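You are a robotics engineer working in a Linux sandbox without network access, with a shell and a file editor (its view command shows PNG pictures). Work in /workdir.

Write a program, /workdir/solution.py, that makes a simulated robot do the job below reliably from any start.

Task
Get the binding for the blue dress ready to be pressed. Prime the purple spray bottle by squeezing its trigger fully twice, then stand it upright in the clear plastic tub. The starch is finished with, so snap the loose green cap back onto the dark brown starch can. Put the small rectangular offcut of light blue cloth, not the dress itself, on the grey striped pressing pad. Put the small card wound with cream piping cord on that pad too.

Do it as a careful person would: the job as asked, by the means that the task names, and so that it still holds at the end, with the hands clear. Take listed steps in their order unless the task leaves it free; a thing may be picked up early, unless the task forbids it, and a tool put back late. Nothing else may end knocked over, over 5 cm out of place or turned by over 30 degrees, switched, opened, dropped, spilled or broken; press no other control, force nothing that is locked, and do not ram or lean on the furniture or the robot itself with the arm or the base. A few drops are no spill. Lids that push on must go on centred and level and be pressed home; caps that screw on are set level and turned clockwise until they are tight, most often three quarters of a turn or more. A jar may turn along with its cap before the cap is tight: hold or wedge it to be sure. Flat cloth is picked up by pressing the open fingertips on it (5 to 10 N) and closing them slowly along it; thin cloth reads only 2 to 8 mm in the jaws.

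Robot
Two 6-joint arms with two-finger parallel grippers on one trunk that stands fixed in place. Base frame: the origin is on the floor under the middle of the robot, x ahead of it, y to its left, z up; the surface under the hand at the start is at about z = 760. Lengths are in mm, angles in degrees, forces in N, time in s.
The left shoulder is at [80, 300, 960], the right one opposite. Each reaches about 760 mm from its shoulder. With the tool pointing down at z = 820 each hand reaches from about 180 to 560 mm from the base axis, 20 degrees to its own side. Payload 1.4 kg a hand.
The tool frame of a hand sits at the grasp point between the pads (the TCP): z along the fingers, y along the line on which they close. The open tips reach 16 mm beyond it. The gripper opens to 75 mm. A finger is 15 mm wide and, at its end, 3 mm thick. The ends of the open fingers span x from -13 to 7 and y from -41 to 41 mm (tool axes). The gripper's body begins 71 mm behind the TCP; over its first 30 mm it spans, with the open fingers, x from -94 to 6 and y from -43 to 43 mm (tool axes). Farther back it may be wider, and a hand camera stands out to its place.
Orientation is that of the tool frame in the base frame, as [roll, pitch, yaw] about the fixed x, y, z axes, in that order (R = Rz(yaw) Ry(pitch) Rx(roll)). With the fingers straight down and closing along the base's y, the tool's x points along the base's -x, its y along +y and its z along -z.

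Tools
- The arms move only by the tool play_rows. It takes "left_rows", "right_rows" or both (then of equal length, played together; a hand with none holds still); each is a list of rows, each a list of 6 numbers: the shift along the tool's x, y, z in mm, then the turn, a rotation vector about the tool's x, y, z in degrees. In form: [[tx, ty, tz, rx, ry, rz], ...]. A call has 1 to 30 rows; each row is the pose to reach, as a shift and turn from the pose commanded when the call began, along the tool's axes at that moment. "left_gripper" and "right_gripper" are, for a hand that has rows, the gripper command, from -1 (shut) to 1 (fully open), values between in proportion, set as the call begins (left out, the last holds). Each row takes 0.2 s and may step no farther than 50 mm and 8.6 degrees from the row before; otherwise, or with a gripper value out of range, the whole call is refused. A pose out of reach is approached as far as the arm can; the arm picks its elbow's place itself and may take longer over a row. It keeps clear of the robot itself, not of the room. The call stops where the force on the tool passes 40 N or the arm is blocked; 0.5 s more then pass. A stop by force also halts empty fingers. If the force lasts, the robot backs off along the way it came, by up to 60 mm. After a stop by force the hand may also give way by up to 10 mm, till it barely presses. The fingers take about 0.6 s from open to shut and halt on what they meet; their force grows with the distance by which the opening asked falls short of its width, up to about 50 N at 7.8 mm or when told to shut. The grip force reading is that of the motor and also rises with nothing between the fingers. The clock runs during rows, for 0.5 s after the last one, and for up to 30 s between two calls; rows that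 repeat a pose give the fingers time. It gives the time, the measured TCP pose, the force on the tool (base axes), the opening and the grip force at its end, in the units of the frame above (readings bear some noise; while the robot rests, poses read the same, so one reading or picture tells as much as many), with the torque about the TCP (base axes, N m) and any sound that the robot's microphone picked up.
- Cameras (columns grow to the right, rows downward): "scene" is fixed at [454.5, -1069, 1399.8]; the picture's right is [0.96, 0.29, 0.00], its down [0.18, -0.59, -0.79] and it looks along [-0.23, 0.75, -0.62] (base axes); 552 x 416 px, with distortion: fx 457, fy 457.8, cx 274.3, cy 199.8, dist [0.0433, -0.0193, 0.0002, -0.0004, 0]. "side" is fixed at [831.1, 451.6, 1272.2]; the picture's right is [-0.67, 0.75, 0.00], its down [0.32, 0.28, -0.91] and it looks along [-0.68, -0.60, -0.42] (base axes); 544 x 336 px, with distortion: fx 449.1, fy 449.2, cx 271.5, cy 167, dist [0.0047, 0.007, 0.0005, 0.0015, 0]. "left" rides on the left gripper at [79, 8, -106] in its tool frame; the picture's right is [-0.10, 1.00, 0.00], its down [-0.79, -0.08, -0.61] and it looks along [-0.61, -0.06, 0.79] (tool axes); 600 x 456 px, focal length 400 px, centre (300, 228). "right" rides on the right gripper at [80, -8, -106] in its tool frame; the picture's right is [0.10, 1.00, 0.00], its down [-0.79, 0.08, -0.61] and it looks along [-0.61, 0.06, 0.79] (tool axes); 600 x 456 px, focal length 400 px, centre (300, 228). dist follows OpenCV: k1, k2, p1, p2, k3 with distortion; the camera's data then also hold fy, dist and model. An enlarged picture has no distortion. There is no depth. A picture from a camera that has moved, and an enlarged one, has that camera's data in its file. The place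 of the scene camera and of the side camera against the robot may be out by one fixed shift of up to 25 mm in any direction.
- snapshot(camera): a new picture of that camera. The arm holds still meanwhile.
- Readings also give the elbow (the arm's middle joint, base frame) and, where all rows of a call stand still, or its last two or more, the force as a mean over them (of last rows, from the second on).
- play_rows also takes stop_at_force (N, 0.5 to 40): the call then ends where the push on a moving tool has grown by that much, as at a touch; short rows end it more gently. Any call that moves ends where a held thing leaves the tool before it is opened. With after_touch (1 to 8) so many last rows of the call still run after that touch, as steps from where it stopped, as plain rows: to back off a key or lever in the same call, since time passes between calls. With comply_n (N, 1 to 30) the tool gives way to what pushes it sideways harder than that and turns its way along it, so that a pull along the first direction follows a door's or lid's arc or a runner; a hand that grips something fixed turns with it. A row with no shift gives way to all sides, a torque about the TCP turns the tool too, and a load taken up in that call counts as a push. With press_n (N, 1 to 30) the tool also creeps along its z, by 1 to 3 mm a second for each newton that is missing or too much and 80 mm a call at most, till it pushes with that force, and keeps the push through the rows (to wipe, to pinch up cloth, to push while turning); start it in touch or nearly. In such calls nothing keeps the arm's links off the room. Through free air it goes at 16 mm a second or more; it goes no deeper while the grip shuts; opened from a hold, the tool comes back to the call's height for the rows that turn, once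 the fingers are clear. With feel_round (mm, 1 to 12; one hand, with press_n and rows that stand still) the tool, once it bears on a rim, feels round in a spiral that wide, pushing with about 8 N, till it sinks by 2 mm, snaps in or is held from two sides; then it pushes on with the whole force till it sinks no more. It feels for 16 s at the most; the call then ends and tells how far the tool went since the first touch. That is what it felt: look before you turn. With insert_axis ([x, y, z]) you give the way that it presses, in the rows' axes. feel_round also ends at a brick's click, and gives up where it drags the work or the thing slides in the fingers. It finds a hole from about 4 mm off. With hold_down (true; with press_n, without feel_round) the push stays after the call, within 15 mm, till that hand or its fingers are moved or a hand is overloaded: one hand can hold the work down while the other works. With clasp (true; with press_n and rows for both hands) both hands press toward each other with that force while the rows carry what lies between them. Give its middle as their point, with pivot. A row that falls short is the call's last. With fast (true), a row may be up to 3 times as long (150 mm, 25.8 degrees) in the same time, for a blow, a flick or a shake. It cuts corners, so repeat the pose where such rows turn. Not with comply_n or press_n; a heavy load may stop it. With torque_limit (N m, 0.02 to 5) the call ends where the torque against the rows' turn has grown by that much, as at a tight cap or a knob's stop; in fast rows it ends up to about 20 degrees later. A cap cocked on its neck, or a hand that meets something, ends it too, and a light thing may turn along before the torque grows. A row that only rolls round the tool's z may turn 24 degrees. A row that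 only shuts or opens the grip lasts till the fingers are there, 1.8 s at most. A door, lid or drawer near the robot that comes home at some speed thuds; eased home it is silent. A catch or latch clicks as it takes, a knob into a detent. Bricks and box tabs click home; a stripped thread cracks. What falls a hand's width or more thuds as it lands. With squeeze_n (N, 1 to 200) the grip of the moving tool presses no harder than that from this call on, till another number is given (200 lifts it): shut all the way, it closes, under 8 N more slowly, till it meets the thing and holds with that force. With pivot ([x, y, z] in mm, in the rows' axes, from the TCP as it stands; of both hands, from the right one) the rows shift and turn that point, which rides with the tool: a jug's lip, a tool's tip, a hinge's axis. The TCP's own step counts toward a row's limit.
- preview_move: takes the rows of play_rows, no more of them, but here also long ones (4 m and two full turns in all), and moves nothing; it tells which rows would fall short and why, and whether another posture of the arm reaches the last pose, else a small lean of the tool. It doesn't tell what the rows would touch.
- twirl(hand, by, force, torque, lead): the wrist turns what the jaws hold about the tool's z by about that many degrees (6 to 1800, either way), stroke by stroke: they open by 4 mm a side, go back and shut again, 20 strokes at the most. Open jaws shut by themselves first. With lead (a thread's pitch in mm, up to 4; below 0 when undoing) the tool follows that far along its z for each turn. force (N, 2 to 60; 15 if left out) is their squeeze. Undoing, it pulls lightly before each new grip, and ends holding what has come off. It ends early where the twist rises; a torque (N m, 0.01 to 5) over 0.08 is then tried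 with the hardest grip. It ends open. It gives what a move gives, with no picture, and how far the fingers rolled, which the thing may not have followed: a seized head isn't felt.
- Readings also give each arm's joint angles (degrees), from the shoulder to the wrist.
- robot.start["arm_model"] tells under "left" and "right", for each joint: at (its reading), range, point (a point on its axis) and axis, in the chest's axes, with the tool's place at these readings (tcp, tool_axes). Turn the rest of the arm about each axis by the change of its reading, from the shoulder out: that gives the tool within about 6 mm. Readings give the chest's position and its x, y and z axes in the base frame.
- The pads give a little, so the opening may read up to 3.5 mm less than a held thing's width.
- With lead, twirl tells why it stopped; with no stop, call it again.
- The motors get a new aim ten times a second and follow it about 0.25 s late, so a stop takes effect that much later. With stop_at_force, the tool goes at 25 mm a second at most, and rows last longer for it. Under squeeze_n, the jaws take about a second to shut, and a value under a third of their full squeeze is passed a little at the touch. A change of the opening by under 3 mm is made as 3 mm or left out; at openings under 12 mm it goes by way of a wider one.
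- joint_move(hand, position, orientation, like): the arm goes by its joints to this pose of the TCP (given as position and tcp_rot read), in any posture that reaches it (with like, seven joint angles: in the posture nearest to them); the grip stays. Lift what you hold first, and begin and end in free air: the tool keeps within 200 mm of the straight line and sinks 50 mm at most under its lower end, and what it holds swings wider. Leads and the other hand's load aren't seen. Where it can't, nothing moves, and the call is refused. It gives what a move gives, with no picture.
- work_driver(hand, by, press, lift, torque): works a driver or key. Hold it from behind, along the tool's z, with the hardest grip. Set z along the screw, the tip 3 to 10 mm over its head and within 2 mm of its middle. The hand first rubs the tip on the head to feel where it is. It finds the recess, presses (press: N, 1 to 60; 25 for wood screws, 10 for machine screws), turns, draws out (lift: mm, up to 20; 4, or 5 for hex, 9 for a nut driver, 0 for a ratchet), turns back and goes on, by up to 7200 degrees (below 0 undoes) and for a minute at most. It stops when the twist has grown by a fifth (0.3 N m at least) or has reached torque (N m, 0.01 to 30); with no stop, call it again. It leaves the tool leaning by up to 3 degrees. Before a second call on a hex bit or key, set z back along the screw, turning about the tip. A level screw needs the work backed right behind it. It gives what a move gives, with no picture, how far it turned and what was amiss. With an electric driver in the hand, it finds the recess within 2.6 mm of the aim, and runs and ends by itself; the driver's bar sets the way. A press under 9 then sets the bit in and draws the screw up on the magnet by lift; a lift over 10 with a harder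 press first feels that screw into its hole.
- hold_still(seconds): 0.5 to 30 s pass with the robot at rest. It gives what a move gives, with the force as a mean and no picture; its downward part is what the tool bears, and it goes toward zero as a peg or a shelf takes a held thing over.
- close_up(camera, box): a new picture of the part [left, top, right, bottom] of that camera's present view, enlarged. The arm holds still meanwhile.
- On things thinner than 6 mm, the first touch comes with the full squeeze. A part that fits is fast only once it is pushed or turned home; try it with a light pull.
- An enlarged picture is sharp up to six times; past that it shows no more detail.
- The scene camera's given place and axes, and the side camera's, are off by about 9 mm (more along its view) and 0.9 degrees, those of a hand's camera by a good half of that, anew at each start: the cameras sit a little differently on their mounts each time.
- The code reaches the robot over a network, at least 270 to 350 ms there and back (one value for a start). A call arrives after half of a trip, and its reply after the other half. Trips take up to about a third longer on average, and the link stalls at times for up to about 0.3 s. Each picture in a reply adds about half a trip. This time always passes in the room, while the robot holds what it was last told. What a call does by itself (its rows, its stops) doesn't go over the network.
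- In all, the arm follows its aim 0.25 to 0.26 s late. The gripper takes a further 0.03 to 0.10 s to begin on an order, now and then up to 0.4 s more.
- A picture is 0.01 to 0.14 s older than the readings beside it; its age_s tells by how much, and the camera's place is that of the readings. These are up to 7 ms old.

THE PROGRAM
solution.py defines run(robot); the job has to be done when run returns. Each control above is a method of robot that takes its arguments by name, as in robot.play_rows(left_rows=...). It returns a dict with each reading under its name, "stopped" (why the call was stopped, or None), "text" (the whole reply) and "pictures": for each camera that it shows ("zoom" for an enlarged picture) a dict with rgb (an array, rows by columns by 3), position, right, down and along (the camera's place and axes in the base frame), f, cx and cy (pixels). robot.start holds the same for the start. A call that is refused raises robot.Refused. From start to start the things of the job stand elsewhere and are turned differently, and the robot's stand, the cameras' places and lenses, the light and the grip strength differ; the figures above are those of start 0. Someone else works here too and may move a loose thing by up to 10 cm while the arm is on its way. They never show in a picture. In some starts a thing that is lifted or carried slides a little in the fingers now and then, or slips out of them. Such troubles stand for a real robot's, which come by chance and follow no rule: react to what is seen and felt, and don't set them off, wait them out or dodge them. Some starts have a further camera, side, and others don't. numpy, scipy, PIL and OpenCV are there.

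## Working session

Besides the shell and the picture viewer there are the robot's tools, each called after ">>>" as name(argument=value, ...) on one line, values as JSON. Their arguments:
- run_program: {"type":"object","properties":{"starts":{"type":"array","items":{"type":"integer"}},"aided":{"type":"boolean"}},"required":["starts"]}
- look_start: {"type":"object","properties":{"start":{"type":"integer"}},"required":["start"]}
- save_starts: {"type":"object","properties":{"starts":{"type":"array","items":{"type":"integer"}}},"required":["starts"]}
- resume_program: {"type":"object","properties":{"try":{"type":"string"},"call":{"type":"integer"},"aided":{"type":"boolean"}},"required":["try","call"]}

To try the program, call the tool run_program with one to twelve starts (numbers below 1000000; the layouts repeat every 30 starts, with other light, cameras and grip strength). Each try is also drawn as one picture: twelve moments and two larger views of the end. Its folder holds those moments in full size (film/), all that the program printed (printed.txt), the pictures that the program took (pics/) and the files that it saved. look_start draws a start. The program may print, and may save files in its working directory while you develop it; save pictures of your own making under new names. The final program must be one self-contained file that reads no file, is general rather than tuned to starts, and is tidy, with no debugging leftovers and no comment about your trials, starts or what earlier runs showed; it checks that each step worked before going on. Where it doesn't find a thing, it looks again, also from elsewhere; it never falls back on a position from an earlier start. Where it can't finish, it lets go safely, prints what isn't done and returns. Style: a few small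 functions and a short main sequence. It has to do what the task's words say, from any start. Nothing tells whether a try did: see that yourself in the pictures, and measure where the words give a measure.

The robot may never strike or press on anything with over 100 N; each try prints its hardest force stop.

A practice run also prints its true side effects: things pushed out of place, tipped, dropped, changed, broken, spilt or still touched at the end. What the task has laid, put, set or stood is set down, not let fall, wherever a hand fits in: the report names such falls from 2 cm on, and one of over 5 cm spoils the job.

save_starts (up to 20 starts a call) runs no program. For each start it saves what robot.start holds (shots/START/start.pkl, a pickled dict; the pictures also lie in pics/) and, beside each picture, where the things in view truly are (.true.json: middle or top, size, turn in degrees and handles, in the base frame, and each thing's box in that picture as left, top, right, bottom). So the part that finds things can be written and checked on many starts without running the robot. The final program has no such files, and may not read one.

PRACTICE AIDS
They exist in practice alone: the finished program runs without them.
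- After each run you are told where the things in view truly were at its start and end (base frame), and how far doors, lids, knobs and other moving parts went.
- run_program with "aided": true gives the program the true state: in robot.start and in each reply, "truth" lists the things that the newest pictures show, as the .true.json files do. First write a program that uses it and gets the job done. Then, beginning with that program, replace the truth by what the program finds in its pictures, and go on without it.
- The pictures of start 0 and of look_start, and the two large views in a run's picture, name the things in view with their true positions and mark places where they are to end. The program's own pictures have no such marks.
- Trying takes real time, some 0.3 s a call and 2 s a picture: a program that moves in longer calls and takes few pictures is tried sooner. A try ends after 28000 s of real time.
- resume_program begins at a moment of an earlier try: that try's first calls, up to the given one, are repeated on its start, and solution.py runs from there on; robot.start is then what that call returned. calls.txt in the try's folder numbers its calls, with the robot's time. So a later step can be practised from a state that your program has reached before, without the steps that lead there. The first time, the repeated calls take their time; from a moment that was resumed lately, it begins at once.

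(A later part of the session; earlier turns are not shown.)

```bash
cd /workdir/dev; cat src/50* src/60* src/70* 
```

```text
# ---------------------------------------------------------------- keeping clear

class Room:
    """The robot's arms and what it knows of the things around them."""

    def __init__(self, robot):
        self.robot = robot
        self.arms = [Arm(robot, "left"), Arm(robot, "right")]
        self.poses, self.offcut, self.squeezes, self.snapped = {}, None, 0, False
        self.floor = TABLE + 212  # until the things are found, all below this counts as taken
        self.desk = None  # a frame on the near edge of the work, its x pointing away from the robot
        self.random = np.random.default_rng(0)

    def other(self, arm):
        return self.arms[arm is self.arms[0]]

    def besides(self, name):
        return {thing: pose for thing, pose in self.poses.items() if thing != name}

    def gap_to_things(self, balls, ignore=()):
        gaps = [CROSSBAR.gap(balls)]
        for name, pose in self.poses.items():
            if name not in ignore and OUTLINES[name].gap(local := moved(inverse(pose), balls)) < 40:
                gaps += [part.gap(local) for part in SHAPES[name]]
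        return min(gaps)

    def clearance(self, arm, joints, opening=None, ignore=(), parked=False):
        """The least distance from the arm to the table, the things and the robot itself.

        With parked, the other arm is taken to be out of the way, unless it holds something.
        """
        other = self.other(arm)
        hand, motors, links = arm.body(joints, arm.opening if opening is None else opening)
        moving = np.vstack([hand, motors, links[5:]])
        lowest = moving[moving[:, 3] > 6] if "table" in ignore else moving
        gaps = [(lowest[:, 2] - lowest[:, 3]).min() - self.floor,
                self.gap_to_things(moving, (arm.load, *ignore)), length(moving[:, :2]).min() - 130,
                sphere_gap(hand[hand[:, 3] < 30], links) + 10, sphere_gap(hand[-2:], motors) + 15]
        return min(*gaps, sphere_gap(moving[moving[:, 3] > 9], other.bulk(parked and not other.load)) - 25)

    def route(self, arm, goal):
        """A clear path in joint angles for the empty hand, or None."""
        start = arm.joints
        ends = [(q, self.clearance(arm, q) - 1) for q in (start, goal)]

        def clear(q):
            return self.clearance(arm, q) >= min(20, *(gap + 0.3 * np.abs(q - end).max() for end, gap in ends))

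        def detour():
            shares = np.sort(self.random.uniform(-0.2, 1.2, self.random.integers(1, 3))).clip(0, 1)
            spread = self.random.uniform(0.2, 1.5) * np.array([15, 15, 15, 20, 20, 20])
            rise = self.random.uniform(0, 1) * np.array([0, -25, 0, 10, 0, 0])
            return [np.clip(start + s * (goal - start) + rise + self.random.normal(0, spread),
                            JOINT_LOW + 4, JOINT_HIGH - 4) for s in shares]

        ways = [np.array([start, *stops, goal]) for stops in [[]] + [detour() for _ in range(600)]]
        for way in sorted(ways, key=lambda way: length(np.diff(way, axis=0) * (2, 2, 2, 1, 1, 0.5)).sum()):
            path = [q for a, b in zip(way, way[1:]) for q in np.linspace(a, b, 2 + int(np.abs(a - b).max() / 2))[1:]]
            if all(clear(path[k]) for k in self.random.permutation(len(path))):
                return path
        return None

    def travel(self, arm, goal):
        """Take the empty hand to these joint angles, sending the other arm aside if it is in the way."""
        arm.resync()
        free = self.clearance(arm, goal) >= min(20, self.clearance(arm, goal, parked=True))
        path = self.route(arm, goal) if free else None
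        if path is None and self.park(self.other(arm)):
            path = self.route(arm, goal)
        if path is None:
            raise Trouble("there is no clear way for the arm")
        if not arm.follow(path):
            raise Trouble("the arm was stopped on its way")

    def park(self, arm):
        """Fold an empty arm back in front of its shoulder; False if it stays where it is."""
        if arm.load or np.abs(arm.joints - PARKED).max() < 4:
            return False
        arm.resync()
        path = self.route(arm, PARKED)
        return path is not None and arm.follow(path)


def lookouts():
    """Many postures with the first joint at zero, and the tool's pose in each, seen from the arm's base."""
    joints = np.random.default_rng(1).uniform([0, -30, -50, -90, -35, -110], [0, 70, 60, -6, 35, 110], (30000, 6))
    joints = joints[np.abs(joints[:, 1:4].sum(1) + 5) < 40]
    tools = np.array([link_frames((0, 0, 0), q)[-1] for q in joints])
    useful = (np.abs(tools[:, 2, 3]) < 140) & (tools[:, 0, 3] > 150)
    return joints[useful], tools[useful]


LOOKOUT_JOINTS, LOOKOUT_TOOLS = lookouts()


def outlook(room, arm, target, distance, wrist=None, unlike=()):
    """Joint angles from which the arm's camera looks down on the target, or None.

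    wrist gives the angles wished for its last two joints; unlike lists camera places to keep away from.
    """
    cameras = LOOKOUT_TOOLS @ arm.mount
    high = LOOKOUT_TOOLS[:, 2, 3] + arm.base[2] > room.floor + 36
    choices = []
    for swing in heading(target - arm.base) + np.arange(-60, 61, 6):
        frame = shift(*arm.base) @ turn("z", swing)
        sight = apply(inverse(frame), target) - cameras[:, :3, 3]
        seen = np.einsum("ni,nij->nj", sight, cameras[:, :3, :3])
        aside = length(seen[:, :2] / np.maximum(seen[:, 2:], 1) - (0, -0.28))
        joints = LOOKOUT_JOINTS + (swing, 0, 0, 0, 0, 0)
        cost = (400 * aside ** 2 + 60 * np.abs(np.log(length(sight) / distance)) + 80 * sight[:, 2] / length(sight)
                + 0.05 * length(joints - arm.joints))
        if wrist is not None:
            cost += 0.5 * length((joints[:, 4:] - wrist) * (1.5, 1))
        for eye in unlike:
            cost += 0.3 * np.maximum(0, 130 - length(apply(frame, cameras[:, :3, 3]) - eye))
        keep = high & (aside < 0.4)
        choices.append(np.c_[cost[keep], joints[keep]])
    choices = np.vstack(choices)
    best = choices[np.argsort(choices[:, 0])[:600], 1:]
    return next((q for q in best if room.clearance(arm, q, parked=True) >= 22), None)


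# ---------------------------------------------------------------- pictures

def camera_pose(picture):
    pose = shift(*picture["position"])
    pose[:3, :3] = Rotation.from_matrix(np.c_[picture["right"], picture["down"], picture["along"]]).as_matrix()
    return pose


def blur(image, sigma):
    return cv2.GaussianBlur(np.float32(image), (0, 0), sigma)


def grow(mask, by):
    """Widen a mask by so many pixels, or narrow it if that is below zero."""
    disc = cv2.getStructuringElement(cv2.MORPH_ELLIPSE, (2 * abs(by) + 1,) * 2)
    return (cv2.dilate if by > 0 else cv2.erode)(np.uint8(mask), disc) > 0


def sample(image, pixels):
    """The picture's values at these places; zero outside it."""
    flat = np.float32(pixels).clip(-9, 9999).reshape(-1, pixels.shape[-2], 2)
    return cv2.remap(np.float32(image), flat, None, cv2.INTER_LINEAR).reshape(pixels.shape[:-1] + image.shape[2:])


def ramp(values, none, full):
    return np.clip((values - none) / (full - none), 0, 1)


def tints(rgb):
    """For each pixel, the logarithms of red over green, of blue over green, and of the brightness."""
    logs = np.log(blur(rgb, 1) + 4)
    return np.dstack([logs[..., 0] - logs[..., 1], logs[..., 2] - logs[..., 1], logs.mean(2)])


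def balance(views):
    """The tint of the light blue cloth, by which a camera's colour cast is known."""
    pixels = np.vstack([view.tints[view.free][::7] for view in views])
    pixels = pixels[(pixels[:, 2] > 4.4) & (np.abs(pixels[:, 0] + pixels[:, 1]) < 0.35)]
    blueness = pixels[:, 1] - pixels[:, 0]
    return np.median(pixels[blueness > np.percentile(blueness, 96) - 0.06], axis=0)


# How well a tint (red, blue, light), taken against that of the cloth, fits each colour.
COLOURS = {
    "purple": lambda r, b, light: ramp(r, 0.25, 0.4) * ramp(b, -0.1, 0.1),
    "orange": lambda r, b, light: ramp(r, 0.3, 0.4) * ramp(r + b, -0.25, -0.4) * ramp(light, -2, -1.6),
    "green": lambda r, b, light: ramp(r, 0.06, -0.06) * ramp(r + b, -0.15, -0.25),
    "brown": lambda r, b, light: ramp(r + b, 0.05, 0.25) * ramp(b, -0.1, -0.22),
    "white": lambda r, b, light: (ramp(r, 0.34, 0.26) * ramp(r + b, -0.45, -0.35) * ramp(light, -1.0, -0.6)
                                  * np.maximum(ramp(r - b, 0.12, 0.2), ramp(light, 0.2, 0.27))),
    "bright": lambda r, b, light: 2 * light.clip(-1.2, 0.4),
    "blue": lambda r, b, light: ramp(r - b, 0.2, 0.13) * ramp(np.abs(r + b), 0.25, 0.15) * ramp(light, -1.7, -1.3),
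    "pale": lambda r, b, light: ramp(np.abs(r - b - 0.36), 0.2, 0.14) * ramp(r, 0, 0.06) * ramp(light, -1.5, -1.1),
    "cream": lambda r, b, light: (ramp(r - b, 0.46, 0.54) * ramp(r + b, -0.09, -0.14) * ramp(np.abs(r - 0.25), 0.2, 0.14)
                                  * ramp(light - 3 * np.minimum(r + b + 0.2, 0), -1.2, -0.8)),
    "table": lambda r, b, light: (r > 0.22) & (b < -0.27) & (r - b < 1.15) & (r + b < 0.1) & (light < -0.55),
}


class View:
    """A picture from a hand's camera."""

    def __init__(self, room, arm, picture=None):
        picture = picture or room.robot.snapshot(camera=arm.name)["pictures"][arm.name]
        self.arm, self.joints, self.rgb = arm, arm.joints, picture["rgb"]
        self.focal, self.centre = picture["f"], np.array([picture["cx"], picture["cy"]]) - 0.5
        self.pose, self.tints, self.masks = self.locate(), tints(self.rgb), {}
        hand = hand_spheres(arm.opening)[:-len(CAMERA_SPHERES)] + (0, 0, 0, 3.5)
        other = room.other(arm)
        rest = np.vstack([*other.body(other.joints, other.opening), CROSSBAR_SPHERES]) + (0, 0, 0, 10)
        self.free = ~self.covered_by(np.vstack([moved(arm.tool, hand), rest]))

    def locate(self):
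        return self.arm.frames(self.joints)[-1] @ self.arm.mount

    def mask(self, colour):
        if colour not in self.masks:
            self.masks[colour] = np.float32(COLOURS[colour](*(self.tints - self.arm.cast).transpose(2, 0, 1)))
        return self.masks[colour]

    def project(self, points):
        seen = (points - place(self.pose)) @ self.pose[:3, :3]
        return self.centre + self.focal * seen[..., :2] / np.maximum(seen[..., 2:], 10)

    def on_level(self, pixels, z):
        """Where the lines of sight through these pixels meet the height z."""
        rays = np.c_[(pixels - self.centre) / self.focal, np.ones(len(pixels))] @ self.pose[:3, :3].T
        return place(self.pose) + rays * (z - self.pose[2, 3]) / rays[:, 2:]

    def silhouette(self, name, pose):
        mask = np.zeros(self.rgb.shape[:2], np.uint8)
        for part in SHAPES[name]:
            cv2.fillConvexPoly(mask, cv2.convexHull(np.int32(self.project(apply(pose, part.points)))), 1)
        return mask > 0

    def hide(self, name, pose):
        self.free &= ~grow(self.silhouette(name, pose), 3)

    def covered_by(self, balls):
        mask = np.zeros(self.rgb.shape[:2], np.uint8)
        depths = apply(inverse(self.pose), balls[:, :3])[:, 2]
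        for pixel, depth, radius in zip(self.project(balls[:, :3]), depths, balls[:, 3]):
            if depth > radius:
                cv2.circle(mask, np.int32(pixel).tolist(), int(self.focal * radius / depth), 1, -1)
        return mask > 0


# ---------------------------------------------------------------- learning the arms' errors

GRID_STEP = 1.5
GRID = np.stack(np.meshgrid(np.arange(0, 860, GRID_STEP), np.arange(-760, 560, GRID_STEP), [TABLE]), -1)[:, :, 0]
# An arm's errors: the shift and turn of its foot, the offsets of its joints, the shift and turn of its camera.
USUAL_ERRORS = np.array([[0, 0, -1.5, 0, -0.9, 0], [0, 0.5, 0.2, 0.4, 0, 0], [0, 0, 0, 0, 0, 0]])
ERROR_SPREAD = np.array([[3, 3, 3, 0.3, 0.45, 0.01], [0.4, 0.4, 0.7, 2.2, 2, 2.5], [3, 3, 4.5, 0.3, 0.3, 0.3]])


def table_grain(view):
    """The pattern of the table top as if seen from straight above, and where it shows."""
    pixels = view.project(GRID)
    steep = length(GRID - place(view.pose)) < 2.6 * (view.pose[2, 3] - TABLE)
    bare = grow(grow(view.mask("table"), 1) & view.free, -4)
    mask = np.float32((sample(bare, pixels) > 0.99) & steep)

    def mean(image, sigma):
        return blur(image * mask, sigma) / (blur(mask, sigma) + 1e-4)

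    grey = sample(blur(np.log(view.rgb.mean(2) + 8), 0.8), pixels)
    grain = mean(grey, 1) - mean(grey, 5)
    return grain / np.sqrt(mean(grain ** 2, 7) + 1e-4) * mask, mask


def match_grain(first, second, search, half=14):
    """Pairs of places on the table where two patterns look alike."""
    common = cv2.blur(first[1] * second[1], (2 * half + 1,) * 2) > 0.7
    edge, pairs = half + search, []
    for y, x in edge + half * np.argwhere(common[edge:-edge:half, edge:-edge:half]):
        score = cv2.matchTemplate(second[0][y - edge:y + edge + 1, x - edge:x + edge + 1],
                                  first[0][y - half:y + half + 1, x - half:x + half + 1], cv2.TM_CCORR_NORMED)
        _, best, _, (i, j) = cv2.minMaxLoc(score)
        if best > 0.6 and 0 < min(i, j) and max(i, j) < 2 * search:
            di, dj = ((a - c) / (2 * (a - 2 * b + c) - 1e-9) for a, b, c in (score[j, i - 1:i + 2], score[j - 1:j + 2, i]))
            pairs.append((GRID[y, x], GRID[y, x] + GRID_STEP * np.array([i + di - search, j + dj - search, 0])))
    pairs = np.array(pairs).reshape(-1, 2, 3)
    if len(pairs) >= 10:
        agree = cv2.findHomography(pairs[:, 0, :2], pairs[:, 1, :2], cv2.RANSAC, 1.8)[1][:, 0] > 0
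        if agree.sum() >= 10:
            return pairs[agree][::1 + agree.sum() // 40]
    return pairs[:0]


def calibrate(arms, views):
    """Find the joints' and cameras' fixed errors, so that all views agree on the table's pattern."""

    def assume(errors):
        for arm, (footing, offsets, mount) in zip(arms, USUAL_ERRORS + errors.reshape(2, 3, 6) * ERROR_SPREAD):
            arm.footing = shift(*arm.base) @ from_row(footing) @ shift(*-arm.base)
            arm.offsets, arm.mount = offsets, arm.given_mount @ from_row(mount)
        for view in views:
            view.pose = view.locate()

    def misses(errors):
        assume(errors)
        return np.concatenate([(b.project(a.on_level(here, TABLE)) - there).ravel() for a, b, here, there in matches])

    errors = np.zeros(2 * ERROR_SPREAD.size)
    for search in (26, 5):
        grains = [table_grain(view) for view in views]
        matches = []
        for (a, first), (b, second) in itertools.combinations(zip(views, grains), 2):
            pairs = match_grain(first, second, search)
            matches.append((a, b, a.project(pairs[:, 0]), b.project(pairs[:, 1])))
        for tolerance in (search, search / 3, search / 8):
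            weights = 1 / np.hypot(1, misses(errors) / tolerance)
            errors = least_squares(lambda e: np.r_[weights * misses(e), 2 * e], errors, max_nfev=8).x
        assume(errors)
    return np.abs(misses(errors))
```

```bash
cd /workdir/dev; cat src/75* src/78* 
```

```text
# ---------------------------------------------------------------- finding the things

MAP_STEP = 4
MAP = np.stack(np.meshgrid(np.arange(-140., 840, MAP_STEP), np.arange(-820., 560, MAP_STEP), [TABLE]), -1)[:, :, 0]
# What gives a thing away: the size of a patch, and colours, each at a height and a distance from its axis.
SIGNS = {
    "bottle": ((20, 20), [("purple", 8, 0), ("purple", 70, 0), ("purple", 115, 0)]),
    "can": ((12, 12), [("green", 90, 26), ("brown", 72, 26), ("brown", 10, 26), ("white", 108, 0)]),
    "cap": ((40, 40), [("green", 4, 0), ("green", 30, 0)]),
    "card": ((64, 60), [("cream", 10, 0), ("cream", 22, 0)]),
    "pad": ((360, 290), [("pale", 20, 0)]),
    "tub": ((124, 84), [("pale", 4, 0), ("pale", 45, 0)]),
}
IN_SHADOW = {"card": 12}  # the height below which a thing is too dark to show its colour
MISTAKEN_TURNS = {"bottle": 180, "card": 90}
# The share of its outline that has to lie on edges for a thing to count as found, and as still in its place.
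CONVINCING = {"bottle": 0.42, "can": 0.25, "cap": 0.45, "card": 0.45, "pad": 0.3, "tub": 0.5}
STILL_THERE = {"bottle": 0.23, "can": 0.21, "cap": 0.3, "card": 0.42, "tub": 0.33}
# How far a fit may shift and turn a thing: on the table, as one nearby camera sees it there, and in the fingers.
STANDING = np.array([30, 30, 1.5, 0.2, 0.2, 20])
NEARBY = np.array([15, 15, 3, 0.7, 0.7, 15])
HELD = np.array([1, 1, 4, 1, 1, 2])
Fit = namedtuple("Fit", "pose share")


def inset(pad, points):
    """How far inside the pad's edges these points lie."""
    return (OUTLINES["pad"].high - np.abs(apply(inverse(pad), points)))[..., :2].min(-1)


def ground(things, point):
    """The height of what a thing rests on at this place."""
    if "tub" in things and (np.abs(apply(inverse(things["tub"]), point)) < OUTLINES["tub"].high - 10)[:2].all():
        return TABLE + TUB_FLOOR
    return TABLE + PAD_HEIGHT * ("pad" in things and inset(things["pad"], point) > 0)


def grounded(things, pose):
    """That pose, set upright on what is below it."""
    return shift(z=ground(things, place(pose)) - pose[2, 3]) @ upright(pose)


def unhidden(view, others, z):
    """Where the view is not blocked by the robot or by those other things that reach above the height z."""
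    blocked = ~view.free
    for name, pose in others.items():
        if apply(pose, OUTLINES[name].points)[:, 2].max() > TABLE + z + 18:
            blocked = blocked | view.silhouette(name, pose)
    return ~grow(blocked, 2)


def evidence(views, others, colour, z, radius=0):
    """For each place on the table, how well the views agree (-1 to 1) that this colour shows z above it."""
    total, count = 0, 0.5
    for view in views:
        towards = (place(view.pose) - MAP) * (1, 1, 0)
        away = length(towards) + 1
        pixels = view.project(MAP + z * UP + radius * towards / away[..., None])
        seen = sample(unhidden(view, others, z), pixels) * (away < 2.2 * (view.pose[2, 3] - TABLE))
        total, count = total + seen * (2 * sample(view.mask(colour), pixels) - 1), count + seen
    return total / count


def stencil(size, yaw):
    """A filter for the map that answers to a rectangle of this size with nothing like it around."""
    span = np.arange(-(n := int(length(size) / 2 / MAP_STEP) + 8), n + 1) * MAP_STEP
    beyond = (np.abs(np.dstack(np.meshgrid(span, span)) @ turn("z", yaw)[:2, :2]) - np.divide(size, 2)).max(2)
    inside, around = beyond < 0, (beyond > 4) & (beyond < 22)
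    return inside / inside.sum() - around / around.sum() * (0.7 if size[0] > 30 else 0)


def resemblance(name, pose, views):
    """How well the middles of a thing's parts show their colours."""
    total = 0
    for part, view in itertools.product(SHAPES[name], views):
        pixels = view.project(apply(pose, (part.points + part.points.mean(0)) / 2))
        total += (sample(view.mask(part.colour), pixels) * sample(view.free, pixels)).mean()
    return total


def guesses(name, views, others):
    """The poses in which the thing most likely stands."""
    size, signs = SIGNS[name]
    agreed = sum(evidence(views, others, *sign) for sign in signs) / len(signs)
    yaws = range(0, 180 if size[0] != size[1] else 1, 6)
    scores = np.array([cv2.filter2D(agreed, -1, stencil(size, yaw), borderType=cv2.BORDER_CONSTANT) for yaw in yaws])
    if name == "tub" and "pad" in others:
        scores[:, inset(others["pad"], MAP) > 0] = -9
    for _ in range(3):
        k, row, column = np.unravel_index(scores.argmax(), scores.shape)
        pose = shift(*MAP[row, column, :2], ground(others, MAP[row, column])) @ turn("z", yaws[k])
        scores[:, length(MAP - MAP[row, column]) < 40] = -9
        if name == "bottle":
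            pose = max((pose @ turn("z", yaw) for yaw in range(0, 360, 10)), key=lambda p: resemblance(name, p, views))
        yield pose
        if name in MISTAKEN_TURNS:
            yield pose @ turn("z", MISTAKEN_TURNS[name])


def outline(view, name, pose, others):
    """For each part, its colour, the points of its outline that should show, and the outward directions there."""
    eye = place(view.pose)
    for part in SHAPES[name]:
        corners = apply(pose, part.points)
        if part.colour is None or apply(inverse(view.pose), corners)[:, 2].min() < 25:
            continue
        corners = corners[cv2.convexHull(np.float32(view.project(corners)), returnPoints=False)[:, 0]]
        sides = np.roll(corners, -1, 0) - corners
        seen = view.project(corners + sides) - view.project(corners)
        way = np.r_[0, np.cumsum(length(seen))]
        marks = np.interp(np.arange(0, way[-1] - 0.1, max(5, way[-1] / 120)), way, np.arange(len(way)))
        k = marks.astype(int)
        points = corners[k] + sides[k] * (marks - k)[:, None]
        outward = seen[k, ::-1] * (1, -1) / length(seen[k])[:, None]
        shows = (sample(view.free, view.project(points)[:, None] + outward[:, None] * [[-5], [0], [5]]) > 0.99).all(1)
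        shows &= points[:, 2] > pose[2, 3] + IN_SHADOW.get(name, -math.inf)
        points, outward = points[shows], outward[shows]
        beyond = points + 2.5 * outward @ view.pose[:3, :2].T
        shows = np.ones(len(points), bool)
        for thing, at in {**others, name: pose}.items():
            origin, ends = apply(inverse(at), eye), apply(inverse(at), beyond)
            if np.isfinite(OUTLINES[thing].entry(origin, ends)).any():
                for piece in set(SHAPES[thing]) - {part}:
                    shows &= piece.entry(origin, ends) > (1e9 if piece.colour == part.colour else 0.995)
        if shows.any():
            yield part.colour, points[shows], outward[shows]


def edge_offsets(view, colour, pixels, outward, search):
    """How far outward from each pixel the colour ends; not a number where no such edge is near."""
    steps = np.arange(-search - 3, search + 4)
    lines = pixels[:, None] + outward[:, None] * steps[:, None]
    mask, rgb, free = (sample(image, lines) for image in (view.mask(colour), view.rgb, view.free))
    drop = (mask[:, :-6] + mask[:, 1:-5] - mask[:, 5:-1] - mask[:, 6:]) / 2 * free[:, :-6] * free[:, 6:]
    slope = length(rgb[:, 2:] - rgb[:, :-2])
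    k = (drop * np.sqrt(slope[:, 2:-2]) * (1 - 0.4 * np.abs(steps[3:-3]) / search)).argmax(1)
    rows = np.arange(len(k))
    before, at, after = (slope[rows, k + j] for j in (1, 2, 3))
    fine = np.clip((after - before) / np.maximum(4 * at - 2 * before - 2 * after, 1), -0.7, 0.7)
    return np.where(drop[rows, k] > 0.35, k - search + fine, np.nan)


class Edges:
    """The edges that the views show near a thing's outline, search being the distance to look within."""

    def __init__(self, name, pose, views, others, search):
        self.found, self.count = [], 0
        for view in views:
            # The unit of distance in this picture: close by, the shapes' own errors show as more than a pixel.
            unit = math.hypot(0.8, 0.6 * view.focal / length(middle(name, pose) - place(view.pose)))
            for colour, points, outward in outline(view, name, pose, others):
                pixels = view.project(points)
                offsets = edge_offsets(view, colour, pixels, outward, round(search * unit))
                goals, seen = pixels + outward * offsets[:, None], np.isfinite(offsets)
                self.count += len(points)
                if seen.any():
                    self.found.append((view, apply(inverse(pose), points[seen]), outward[seen] / unit, goals[seen]))

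    def misses(self, pose):
        return np.concatenate([[], *(((view.project(apply(pose, points)) - goals) * outward).sum(1)
                                     for view, points, outward, goals in self.found)])


def fit(name, pose, views, others, freedoms=STANDING, searches=(20, 12, 6, 4)):
    """Draw a thing's outline onto the edges in the views. Gives its pose and the share of the outline that agrees."""
    start, pivot, change = pose, shift(*middle(name, pose)), np.zeros(6)
    spin = np.r_[0, 0, 0, pose[:3, 2]] * (name in ROUND)

    def posed(change):
        row = change * freedoms
        return pivot @ from_row(row - spin * (spin @ row)) @ inverse(pivot) @ start

    for search in searches:
        edges = Edges(name, pose, views, others, search)
        for tolerance in (search, search / 2, search / 4):
            miss = edges.misses(posed(change))
            slopes = np.array([edges.misses(posed(change + 1e-3 * step)) - miss for step in np.eye(6)]) / 1e-3
            weighted = slopes / (1 + (miss / tolerance) ** 2) / max(10, len(miss) / 20)
            change -= np.linalg.solve(weighted @ slopes.T + np.eye(6), weighted @ miss + change)
        pose = posed(change)
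    return Fit(pose, (np.abs(edges.misses(pose)) < 2.5).sum() / (edges.count + 20))


def best(fits):
    """The fit that agrees best; of two that are nearly as good, the earlier one."""
    return max(enumerate(fits), key=lambda item: item[1].share * 0.96 ** item[0])[1]


def search(name, views, others, last=None):
    """The thing's pose, or None if the views do not show it. last is where it was before."""
    def fit_level(start):
        pose, share = fit(name, start, views, others)
        return Fit(shift(z=start[2, 3] - pose[2, 3]) @ upright(pose), share)

    pose, share = best(map(fit_level, [*([] if last is None else [last]), *guesses(name, views, others)]))
    if last is not None and name != "bottle":
        twist = to_row(inverse(pose) @ last)[5]
        pose = pose @ turn("z", twist if name in ROUND else twist - wrap(twist, 180))
    return pose if share > CONVINCING[name] else None


def search_offcut(views, others):
    """Points that cover the offcut: the light blue patch that is small and seen all round. None if there is none."""
    on_pad = inset(others["pad"], MAP) > 0
    tall = {name: pose for name, pose in others.items() if OUTLINES[name].high[2] > 100}
    blue = np.where(on_pad, *(evidence(views, tall, "blue", z) for z in (PAD_HEIGHT + 2, 2)))
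    count, labels = cv2.connectedComponents(np.uint8(grow(grow(blue > 0.2, -1), 1)))
    patches = [labels == k for k in range(1, count) if 2500 < (labels == k).sum() * MAP_STEP ** 2 < 24000]
    patches = [patch for patch in patches if (blue[grow(patch, 3) & ~grow(patch, 1)] < -0.2).mean() > 0.8]
    return (MAP + on_pad[..., None] * PAD_HEIGHT * UP)[max(patches, key=np.sum)] if patches else None


# ---------------------------------------------------------------- looking

def view_of(room, arm, target, distance, wrist=None, unlike=()):
    """Move the arm's camera over the target; a list with the view from there, empty if there is no such place."""
    joints = outlook(room, arm, target, distance, wrist, [place(view.pose) for view in unlike])
    if joints is None:
        return []
    if arm.opening > 5 and room.clearance(arm, arm.joints, 0) > 15:
        arm.set_grip(0, 10)
    try:
        room.park(room.other(arm))
        room.travel(arm, joints)
    except Trouble:
        return []
    return [View(room, arm)]


def spot(room, name, views):
    """Search the views for a thing and note where it is; False if they do not show it."""
    if name == "offcut":
        found = search_offcut(views, room.poses)
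        room.offcut = room.offcut if found is None else found
    else:
        found = search(name, views, room.besides(name), room.poses.get(name))
        room.poses.update({} if found is None else {name: found})
    return found is not None


def whereabouts(room, name):
    return room.offcut.mean(0) if name == "offcut" else middle(name, room.poses[name])


def look_closer(room, target, distance, views, count):
    """Views of the target unlike those that there are, by the nearest free hand that can get one."""
    new = []
    for arm in sorted((arm for arm in room.arms if not arm.load), key=lambda arm: length(target - arm.base)):
        while len(new) < count and (view := view_of(room, arm, target, distance, unlike=[*views, *new])):
            new += view
    return new


def locate(room, name, around=None):
    """Look for a thing where it was last, then in wider and wider circles. Gives the views."""
    around = whereabouts(room, name) if around is None else around
    floor, views = room.floor, []
    room.floor = max(floor, TABLE + (OUTLINES[name].high[2] if name in OUTLINES else 0))
    try:
        for radius, angle in [(0, 0), (0, 0), *itertools.product((150, 300), (90, 270, 0, 180))]:
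            target = around + apply(turn("z", heading(around) + angle), (radius, 0, 0))
            views += look_closer(room, target, 330 if name in ROUND else 420, views, 1 if radius else 2)
            if views and spot(room, name, views):
                return views
    finally:
        room.floor = floor
    raise Trouble(f"the {name} was not found")


def middle_of_work(views):
    """Roughly where the purple bottle stands, or straight ahead if no view shows it."""
    found = [view.on_level(np.argwhere(grow((view.mask("purple") > 0.5) & view.free, -4))[:, ::-1], TABLE + 60)
             for view in views]
    found = np.vstack(found)
    found = found[length(found[:, :2]) < 700]
    return turn("z", np.clip(heading(np.median(found, axis=0)), -40, 10) if len(found) > 50 else 0)


def near_edge(pad):
    """A frame just inside the pad's near edge, which lies along that of the table; its x points across the pad."""
    ends = [pad @ turn("z", yaw) @ shift(30 - OUTLINES["pad"].high[0]) for yaw in (0, 180)]
    return min(ends, key=lambda end: length(place(end)[:2]))


def survey(room):
    """Look the table over with both hands, learn the arms' errors from that, and find every thing."""
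    views = [View(room, arm, room.robot.start["pictures"][arm.name]) for arm in room.arms]
    tours = ([(25, -20, -50), (15, 20, 50), (-15, 20, -40), (-25, 0, 0), (-5, -20, 40), (5, 0, 0)],
             [(10, 20, 50), (0, -20, -50), (-30, -20, 40), (-42, 0, 0), (-20, 20, -40), (-10, 0, 0)])
    for arm, tour in zip(room.arms, tours):
        for angle, *wrist in tour:
            target = apply(middle_of_work(views) @ turn("z", angle), (470, 0, TABLE))
            views += view_of(room, arm, target, 400, wrist)
        arm.cast = balance([view for view in views if view.arm is arm])
    for view in views:
        view.masks.clear()
    calibrate(room.arms, views)
    for name in (*SIGNS, "offcut"):
        if not spot(room, name, views):
            locate(room, name, apply(middle_of_work(views), (470, 0, TABLE)))
    room.floor, room.desk = TABLE, near_edge(room.poses["pad"])


def glance(room, arm, name, views=None):
    """The thing's pose as this hand now sees it, errors of the arm included; None if it is no longer there."""
    known, views = room.poses[name], views or [View(room, arm)]
    pose, share = best(fit(name, known, views, room.besides(name), NEARBY, searches)
                       for searches in ((7, 5, 4), (18, 12, 7, 4)))
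    before, after, twist = middle(name, known), middle(name, pose), to_row(pose @ inverse(known))[5]
    if share < STILL_THERE[name] or length(after - before) > 16 or abs(twist) > 12:
        return None
    room.poses[name] = shift(*after[:2]) @ turn("z", twist) @ shift(*-before[:2]) @ known
    return pose
```

```bash
cd /workdir/dev; cat src/80* src/90* 
```

```text
# ---------------------------------------------------------------- taking, carrying and setting down

STANDOFF = 65.0
LEAST_STRAIN = 7.4
# The tool's pose in the thing's frame, the opening to come in with, the thing's width there, the squeeze, a cost.
Grasp = namedtuple("Grasp", "tool opening width squeeze cost")


def backed_off(tool, by=STANDOFF):
    return tool @ shift(z=-by)


def strain(room, arm, tool, opening, ignore, lift=0.0):
    """The cost of reaching in to this pose: low where the joints and the hand have room, else infinite."""
    path = arm.reach_all([backed_off(tool), backed_off(tool, STANDOFF / 2), tool, shift(z=lift) @ tool])
    if path is None:
        return math.inf
    gap = min(room.clearance(arm, joints, opening, (*ignore, "table"), parked=True) for joints in path)
    spare = min(freedom(joints) for joints in path)
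    return math.inf if gap < 5 else 150 / min(gap, 30) + 60 / min(spare, 25)


def plan_move(room, name, grasps, goals, lift, onto=()):
    """The arm, the grasp and the goal with which the thing is moved most easily. Goals are (pose, cost)."""
    start = room.poses[name]
    options = [(grasp.cost + strain(room, arm, start @ grasp.tool, grasp.opening, [name], lift), arm, grasp)
               for arm in room.arms for grasp in grasps]
    least, plan = math.inf, None
    for cost, arm, grasp in sorted(options, key=lambda option: option[0]):
        for goal, extra in goals:
            if cost + extra + LEAST_STRAIN < least and (joints := arm.reach(goal @ grasp.tool)) is not None:
                total = (cost + extra + (np.abs(joints - arm.reach(start @ grasp.tool)).max() / 80) ** 2
                         + strain(room, arm, goal @ grasp.tool, grasp.opening, [name, *onto], lift))
                if total < least and (not lift or carrying_route(
                        room, arm, name, inverse(grasp.tool), start, shift(z=lift) @ goal, 60)):
                    least, plan = total, (arm, grasp, goal)
    if plan is None:
        raise Blocked(f"no hand can move the {name} from where it is")
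    return plan


def reach_for(room, name, planner):
    """Bring an open hand round the thing, looking on the way whether it is still there. Gives the plan."""
    for _ in range(4):
        arm, grasp, goal = planner()
        room.park(room.other(arm))
        room.travel(arm, arm.reach(backed_off(room.poses[name] @ grasp.tool)))
        arm.set_grip(grasp.opening)
        if (seen := glance(room, arm, name)) is not None:
            tool = seen @ grasp.tool
            arm.slide(backed_off(tool, 45))
            if arm.slide(tool, 35) and (seen := glance(room, arm, name)) is not None:
                arm.settle(seen @ grasp.tool)
                miss = apply(inverse(seen @ grasp.tool), place(arm.tool))
                return arm, grasp._replace(tool=grasp.tool @ shift(miss[0], 0, miss[2])), goal
            arm.slide(backed_off(tool))
        locate(room, name)
    raise Trouble(f"the hand did not get round the {name}")


def let_go(room, arm, opening=FULL_OPENING):
    """Open the fingers and draw the hand back."""
    if arm.lift:
        arm.press(0)
    if arm.load in SHAPES:
        room.poses[arm.load] = upright(arm.tool @ arm.hold)
    arm.load = None
    arm.set_grip(opening)
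    for by in (STANDOFF, STANDOFF / 2):
        if arm.reach(backed_off(arm.tool, by), spare=0) is not None:
            return arm.slide(backed_off(arm.tool, by), 60)


def pick_up(room, name, planner):
    """Close a hand on the thing. Gives the plan."""
    arm, grasp, goal = reach_for(room, name, planner)
    if abs(arm.set_grip(0, grasp.squeeze) - grasp.width) > 6:
        let_go(room, arm, grasp.opening)
        raise Trouble(f"the fingers missed the {name}")
    arm.load, arm.grasp, arm.hold, arm.held_at = name, grasp, inverse(grasp.tool), arm.opening
    arm.origin = room.poses[name]
    arm.lift, arm.bearing = WEIGHTS[name], apply(arm.hold, (0, 0, OUTLINES[name].high[2] / 3))
    return arm, grasp, goal


def check_hold(room, arm, view=None):
    """Make sure that the load is still in the fingers and, given a view, see how far it has slid in them."""
    name = arm.load
    if arm.emptied:
        room.poses[name] = grounded(room.poses, arm.tool @ arm.hold)
        arm.load, arm.lift = None, 0.0
        raise Trouble(f"the {name} slipped out of the fingers")
    if view and name != "card":
        taken = arm.tool @ inverse(arm.grasp.tool)
        fits = [fit(name, shift(z=-sunk) @ taken, [view], {}, HELD, (8, 5, 3)) for sunk in range(0, 31, 6)]
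        pose, share = best(fits)
        if share > min(0.27, 0.1 + 2 * fits[0].share):
            arm.hold = inverse(arm.tool) @ pose
    room.poses[name] = arm.tool @ arm.hold


def carrying_route(room, arm, name, hold, start, goal, tries):
    """A low and clear path in joint angles that takes a held thing from start to goal, or None."""
    twist = to_row(inverse(start) @ goal)[3:]

    def stop(share, twist, offset):
        pose = start @ from_row(np.r_[0, 0, 0, share * twist])
        pose[:3, 3] += share * (place(goal) - place(start)) + offset
        return pose

    def gap(pose, joints):
        return min(*(room.gap_to_things(moved(shift(z=-sunk) @ pose, SKINS[name]), [name]) for sunk in (0, SAG_ROOM[name])),
                   room.clearance(arm, joints, OUTLINES[name].high[1] * 2, [name, "table"], parked=True))

    def way(daring):
        far_round = length(twist) > 110 and room.random.uniform() < 0.5
        around = twist * (1 - 360 / length(twist)) if far_round else twist
        aside = room.random.normal(0, 150 * daring, (3, 3)).clip(-120, 120) * (1, 1, 0) * (room.random.uniform() < 0.6)
        tops = [stop(share, around, offset) for share, offset in zip((0, 0.5, 1), aside * [[0.3], [1], [0.3]])]
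        for top, share in zip(tops, (room.random.uniform(), 1, room.random.uniform())):
            top[2, 3] = max(top[2, 3], start[2, 3] + 18 + share * 200 * daring)
        stops = [start, shift(z=18) @ start, *tops, goal]
        return [pose for a, b in zip(stops, stops[1:]) for pose in between(a, b)]

    ends = [(pose, arm.reach(pose @ inverse(hold), spare=0)) for pose in (start, goal)]
    if any(joints is None for _, joints in ends):
        return None
    ends = [(place(pose), gap(pose, joints) - 2) for pose, joints in ends]
    for daring in np.linspace(0, 1, tries):
        poses = way(daring)
        path = arm.reach_all([pose @ inverse(hold) for pose in poses], spare=1)
        needs = [min(16 - 11 * daring, *(least + 0.1 * length(place(pose) - end) for end, least in ends)) for pose in poses]
        if path and all(gap(poses[k], path[k]) >= needs[k] for k in room.random.permutation(len(path))):
            return path
    return None


def carry(room, arm, goal):
    """Take the load to this pose and see how it sits in the fingers there."""
    room.park(room.other(arm))
    path = carrying_route(room, arm, arm.load, arm.hold, arm.tool @ arm.hold, goal, 600)
    if path is None:
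        raise Trouble(f"there is no clear way for the {arm.load}")
    if not arm.follow(path, 90):
        check_hold(room, arm)
        raise Trouble(f"the arm was stopped while it carried the {arm.load}")
    arm.resync()
    check_hold(room, arm, View(room, arm))


def hover(room, arm, target, goal, offset):
    """Carry the load to that offset from its goal on the target, following the target if it was moved. Gives the goal."""
    for _ in range(3):
        on_target = inverse(room.poses[target]) @ goal
        carry(room, arm, shift(*offset) @ goal)
        if glance(room, arm, target) is None:
            locate(room, target)
            room.park(room.other(arm))
        before, goal = goal, room.poses[target] @ on_target
        if length(place(goal) - place(before)) < 20:
            return goal
    raise Trouble(f"the {target} does not stay in its place")


def set_down(room, arm, goal, opening):
    """Lower the load from straight above until it stands in this pose, and let go."""
    name = arm.load
    above = shift(z=max(8.0, room.poses[name][2, 3] - goal[2, 3])) @ goal @ inverse(arm.hold)
    arm.slide(above, 40)
    arm.settle(above, 2, place(arm.hold))
    check_hold(room, arm, View(room, arm))
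    arm.slide(shift(z=-4) @ goal @ inverse(arm.hold), 40)
    check_hold(room, arm)
    if apply(room.poses[name], OUTLINES[name].points)[:, 2].min() > goal[2, 3] + SAG_ROOM[name] + 12:
        arm.slide(above, 40)
        raise Trouble(f"the {name} came down on something else")
    let_go(room, arm, opening)
    room.poses[name] = grounded(room.poses, room.poses[name])


def free_places(room, name, around, distances):
    """Upright poses for the thing on bare table at these distances from a place, none of them nearer the table's edge."""
    for distance, angle in itertools.product(distances, range(0, 360, 30)):
        x, y, _ = around + apply(turn("z", angle), (distance, 0, 0))
        pose = shift(x, y, TABLE) @ turn("z", heading(room.poses[name][:, 0]))
        if apply(inverse(room.desk), place(pose))[0] > 0 and room.gap_to_things(moved(pose, SKINS[name]), [name]) > 12:
            yield pose


def plan_push(room, name, grasps):
    """The arm, the shut fingers' pose and the goal for a push that makes room for a grasp."""
    start = room.poses[name]

    def gap(pose):
        return room.gap_to_things(moved(pose, SKINS[name]), [name])

    def ease(goal):
        return sum((grasp.cost + strain(room, arm, goal @ grasp.tool, grasp.opening, [name], 40)) ** -2.0
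                   for arm in room.arms for grasp in grasps[::5])

    goals = [goal for goal in free_places(room, name, place(start), (50, 80))
             if min(map(gap, between(start, goal))) >= min(4, gap(start))]
    for goal in sorted(goals, key=ease, reverse=True):
        behind = shift(*place(start)) @ turn("z", heading(place(goal) - place(start)))
        back = apply(inverse(behind) @ start, SKINS[name][:, :3])[:, 0].min()
        pushes = [Grasp(inverse(start) @ behind @ shift(back - 13, 0, z) @ pointing(yaw, tilt, roll) @ ON_TIPS, 0, 0, 0, z / 2)
                  for z in (9, PAD_HEIGHT + 6) for yaw in range(0, 360, 30) for tilt in (0, 20, 40) for roll in (-20, 0, 20)]
        pushes = [push for push in pushes if SHAPES[name][0].gap(moved(push.tool, hand_spheres(0))) > 3]
        with contextlib.suppress(Blocked):
            return plan_move(room, name, pushes, [(shift(*15 * behind[:3, 0]) @ goal, 0)], 0)
    raise Blocked(f"no hand can move the {name} from where it is")


def push_clear(room, name, grasps):
    """Push a low thing into the open with the fingertips."""
    arm, push, goal = reach_for(room, name, lambda: plan_push(room, name, grasps))
    start = room.poses[name]
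    for pose in (start, goal, between(goal, start, 10)[0]):
        arm.slide(shift(z=-4) @ pose @ push.tool, 40)
    let_go(room, arm, 0)
    room.poses[name] = goal
    locate(room, name)


def fetch(room, name, grasps, goals, lift, onto):
    """Pick up a low thing, first pushing it into the open if no hand fits round it. goals gives them when called."""
    def planner():
        return plan_move(room, name, grasps, goals(), lift, [onto])

    try:
        return pick_up(room, name, planner)
    except Blocked:
        push_clear(room, name, grasps)
        return pick_up(room, name, planner)


# ---------------------------------------------------------------- the spray bottle

TRIGGER_TRAVEL = 13.0
HEAD_GRASPS = [Grasp(shift(0, 0, 181) @ pointing(yaw, tilt), 55, 24, 40, (tilt / 35) ** 2)
               for yaw in (0, 180) for tilt in range(-60, 71, 10)]
# One finger on the trigger and one behind the collar, their straight edges just below the head's tail.
TRIGGER_GRASPS = [Grasp(shift(-15.5, 0, height) @ pointing(yaw, tilt) @ shift(-7), 74, 52, 30, cost)
                  for yaw in (90, -90) for tilt, height, cost in [(-75, 152.5, 0), (-65, 151.5, 0.5), (-57, 150, 2)]]


def out_from_under(tool):
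    """The pose with the fingers drawn out from under the bottle's head without lifting it."""
    return shift(*apply(turn("z", heading(tool[:, 2])), (-34, 0, -4))) @ tool


def plan_squeeze(room, pose):
    """The arm and the grasp for the trigger of a bottle in this pose, and their cost."""
    def cost(arm, grasp):
        tool = pose @ grasp.tool
        cramped = arm.reach(tool, spare=10) is None
        return grasp.cost + 10 * cramped + max(strain(room, arm, stop, grasp.opening, ["bottle"])
                                               for stop in (tool, out_from_under(tool)))

    return min(((arm, grasp, cost(arm, grasp)) for arm in room.arms for grasp in TRIGGER_GRASPS), key=lambda plan: plan[2])


def turn_bottle(room):
    """Set the bottle down nearby, turned so that a hand gets at its trigger."""
    here, tub = place(room.poses["bottle"]), place(room.poses["tub"])
    goals = []
    for share, yaw in itertools.product((0, 0.15, 0.3), range(0, 360, 15)):
        pose = shift(*(here + share * (tub - here))[:2], TABLE) @ turn("z", yaw)
        if share == 0 or room.gap_to_things(spheres(place(pose) + 25 * UP, 32), ["bottle"]) > 25:
            goals.append((pose, plan_squeeze(room, pose)[2] + 10 * share))
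    arm, grasp, goal = pick_up(room, "bottle", lambda: plan_move(room, "bottle", HEAD_GRASPS, goals, 20))
    carry(room, arm, shift(z=18) @ goal)
    set_down(room, arm, goal, grasp.opening)
    if glance(room, arm, "bottle") is None:
        locate(room, "bottle")


def prime_bottle(room):
    def planner():
        if plan_squeeze(room, room.poses["bottle"])[2] > 16:
            turn_bottle(room)
        plan = plan_squeeze(room, room.poses["bottle"])
        if math.isinf(plan[2]):
            raise Trouble("no hand gets at the trigger")
        return plan

    arm, grasp, _ = reach_for(room, "bottle", planner)
    while room.squeezes < 2:
        arm.listen()
        room.squeezes += (full := abs(arm.set_grip(0, grasp.squeeze) - grasp.width) < 1.5 or "click" in arm.listen())
        arm.set_grip(grasp.opening, 20)
        room.poses["bottle"] = room.poses["bottle"] @ shift(-TRIGGER_TRAVEL / 2)
        if (seen := glance(room, arm, "bottle")) is None or not full:
            break
        arm.settle(seen @ grasp.tool)
    arm.slide(out_from_under(arm.tool), 40)
    let_go(room, arm)
    if room.squeezes < 2:
        raise Trouble("the trigger did not go all the way")


def stow_bottle(room):
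    def planner():
        goals = [(room.poses["tub"] @ shift(z=TUB_FLOOR) @ turn("z", yaw), abs(wrap(yaw, 180)) / 20)
                 for yaw in range(0, 360, 15)]
        return plan_move(room, "bottle", HEAD_GRASPS, goals, 90)

    locate(room, "tub")
    arm, grasp, goal = pick_up(room, "bottle", planner)
    set_down(room, arm, hover(room, arm, "tub", goal, 84 * UP), grasp.opening)
```

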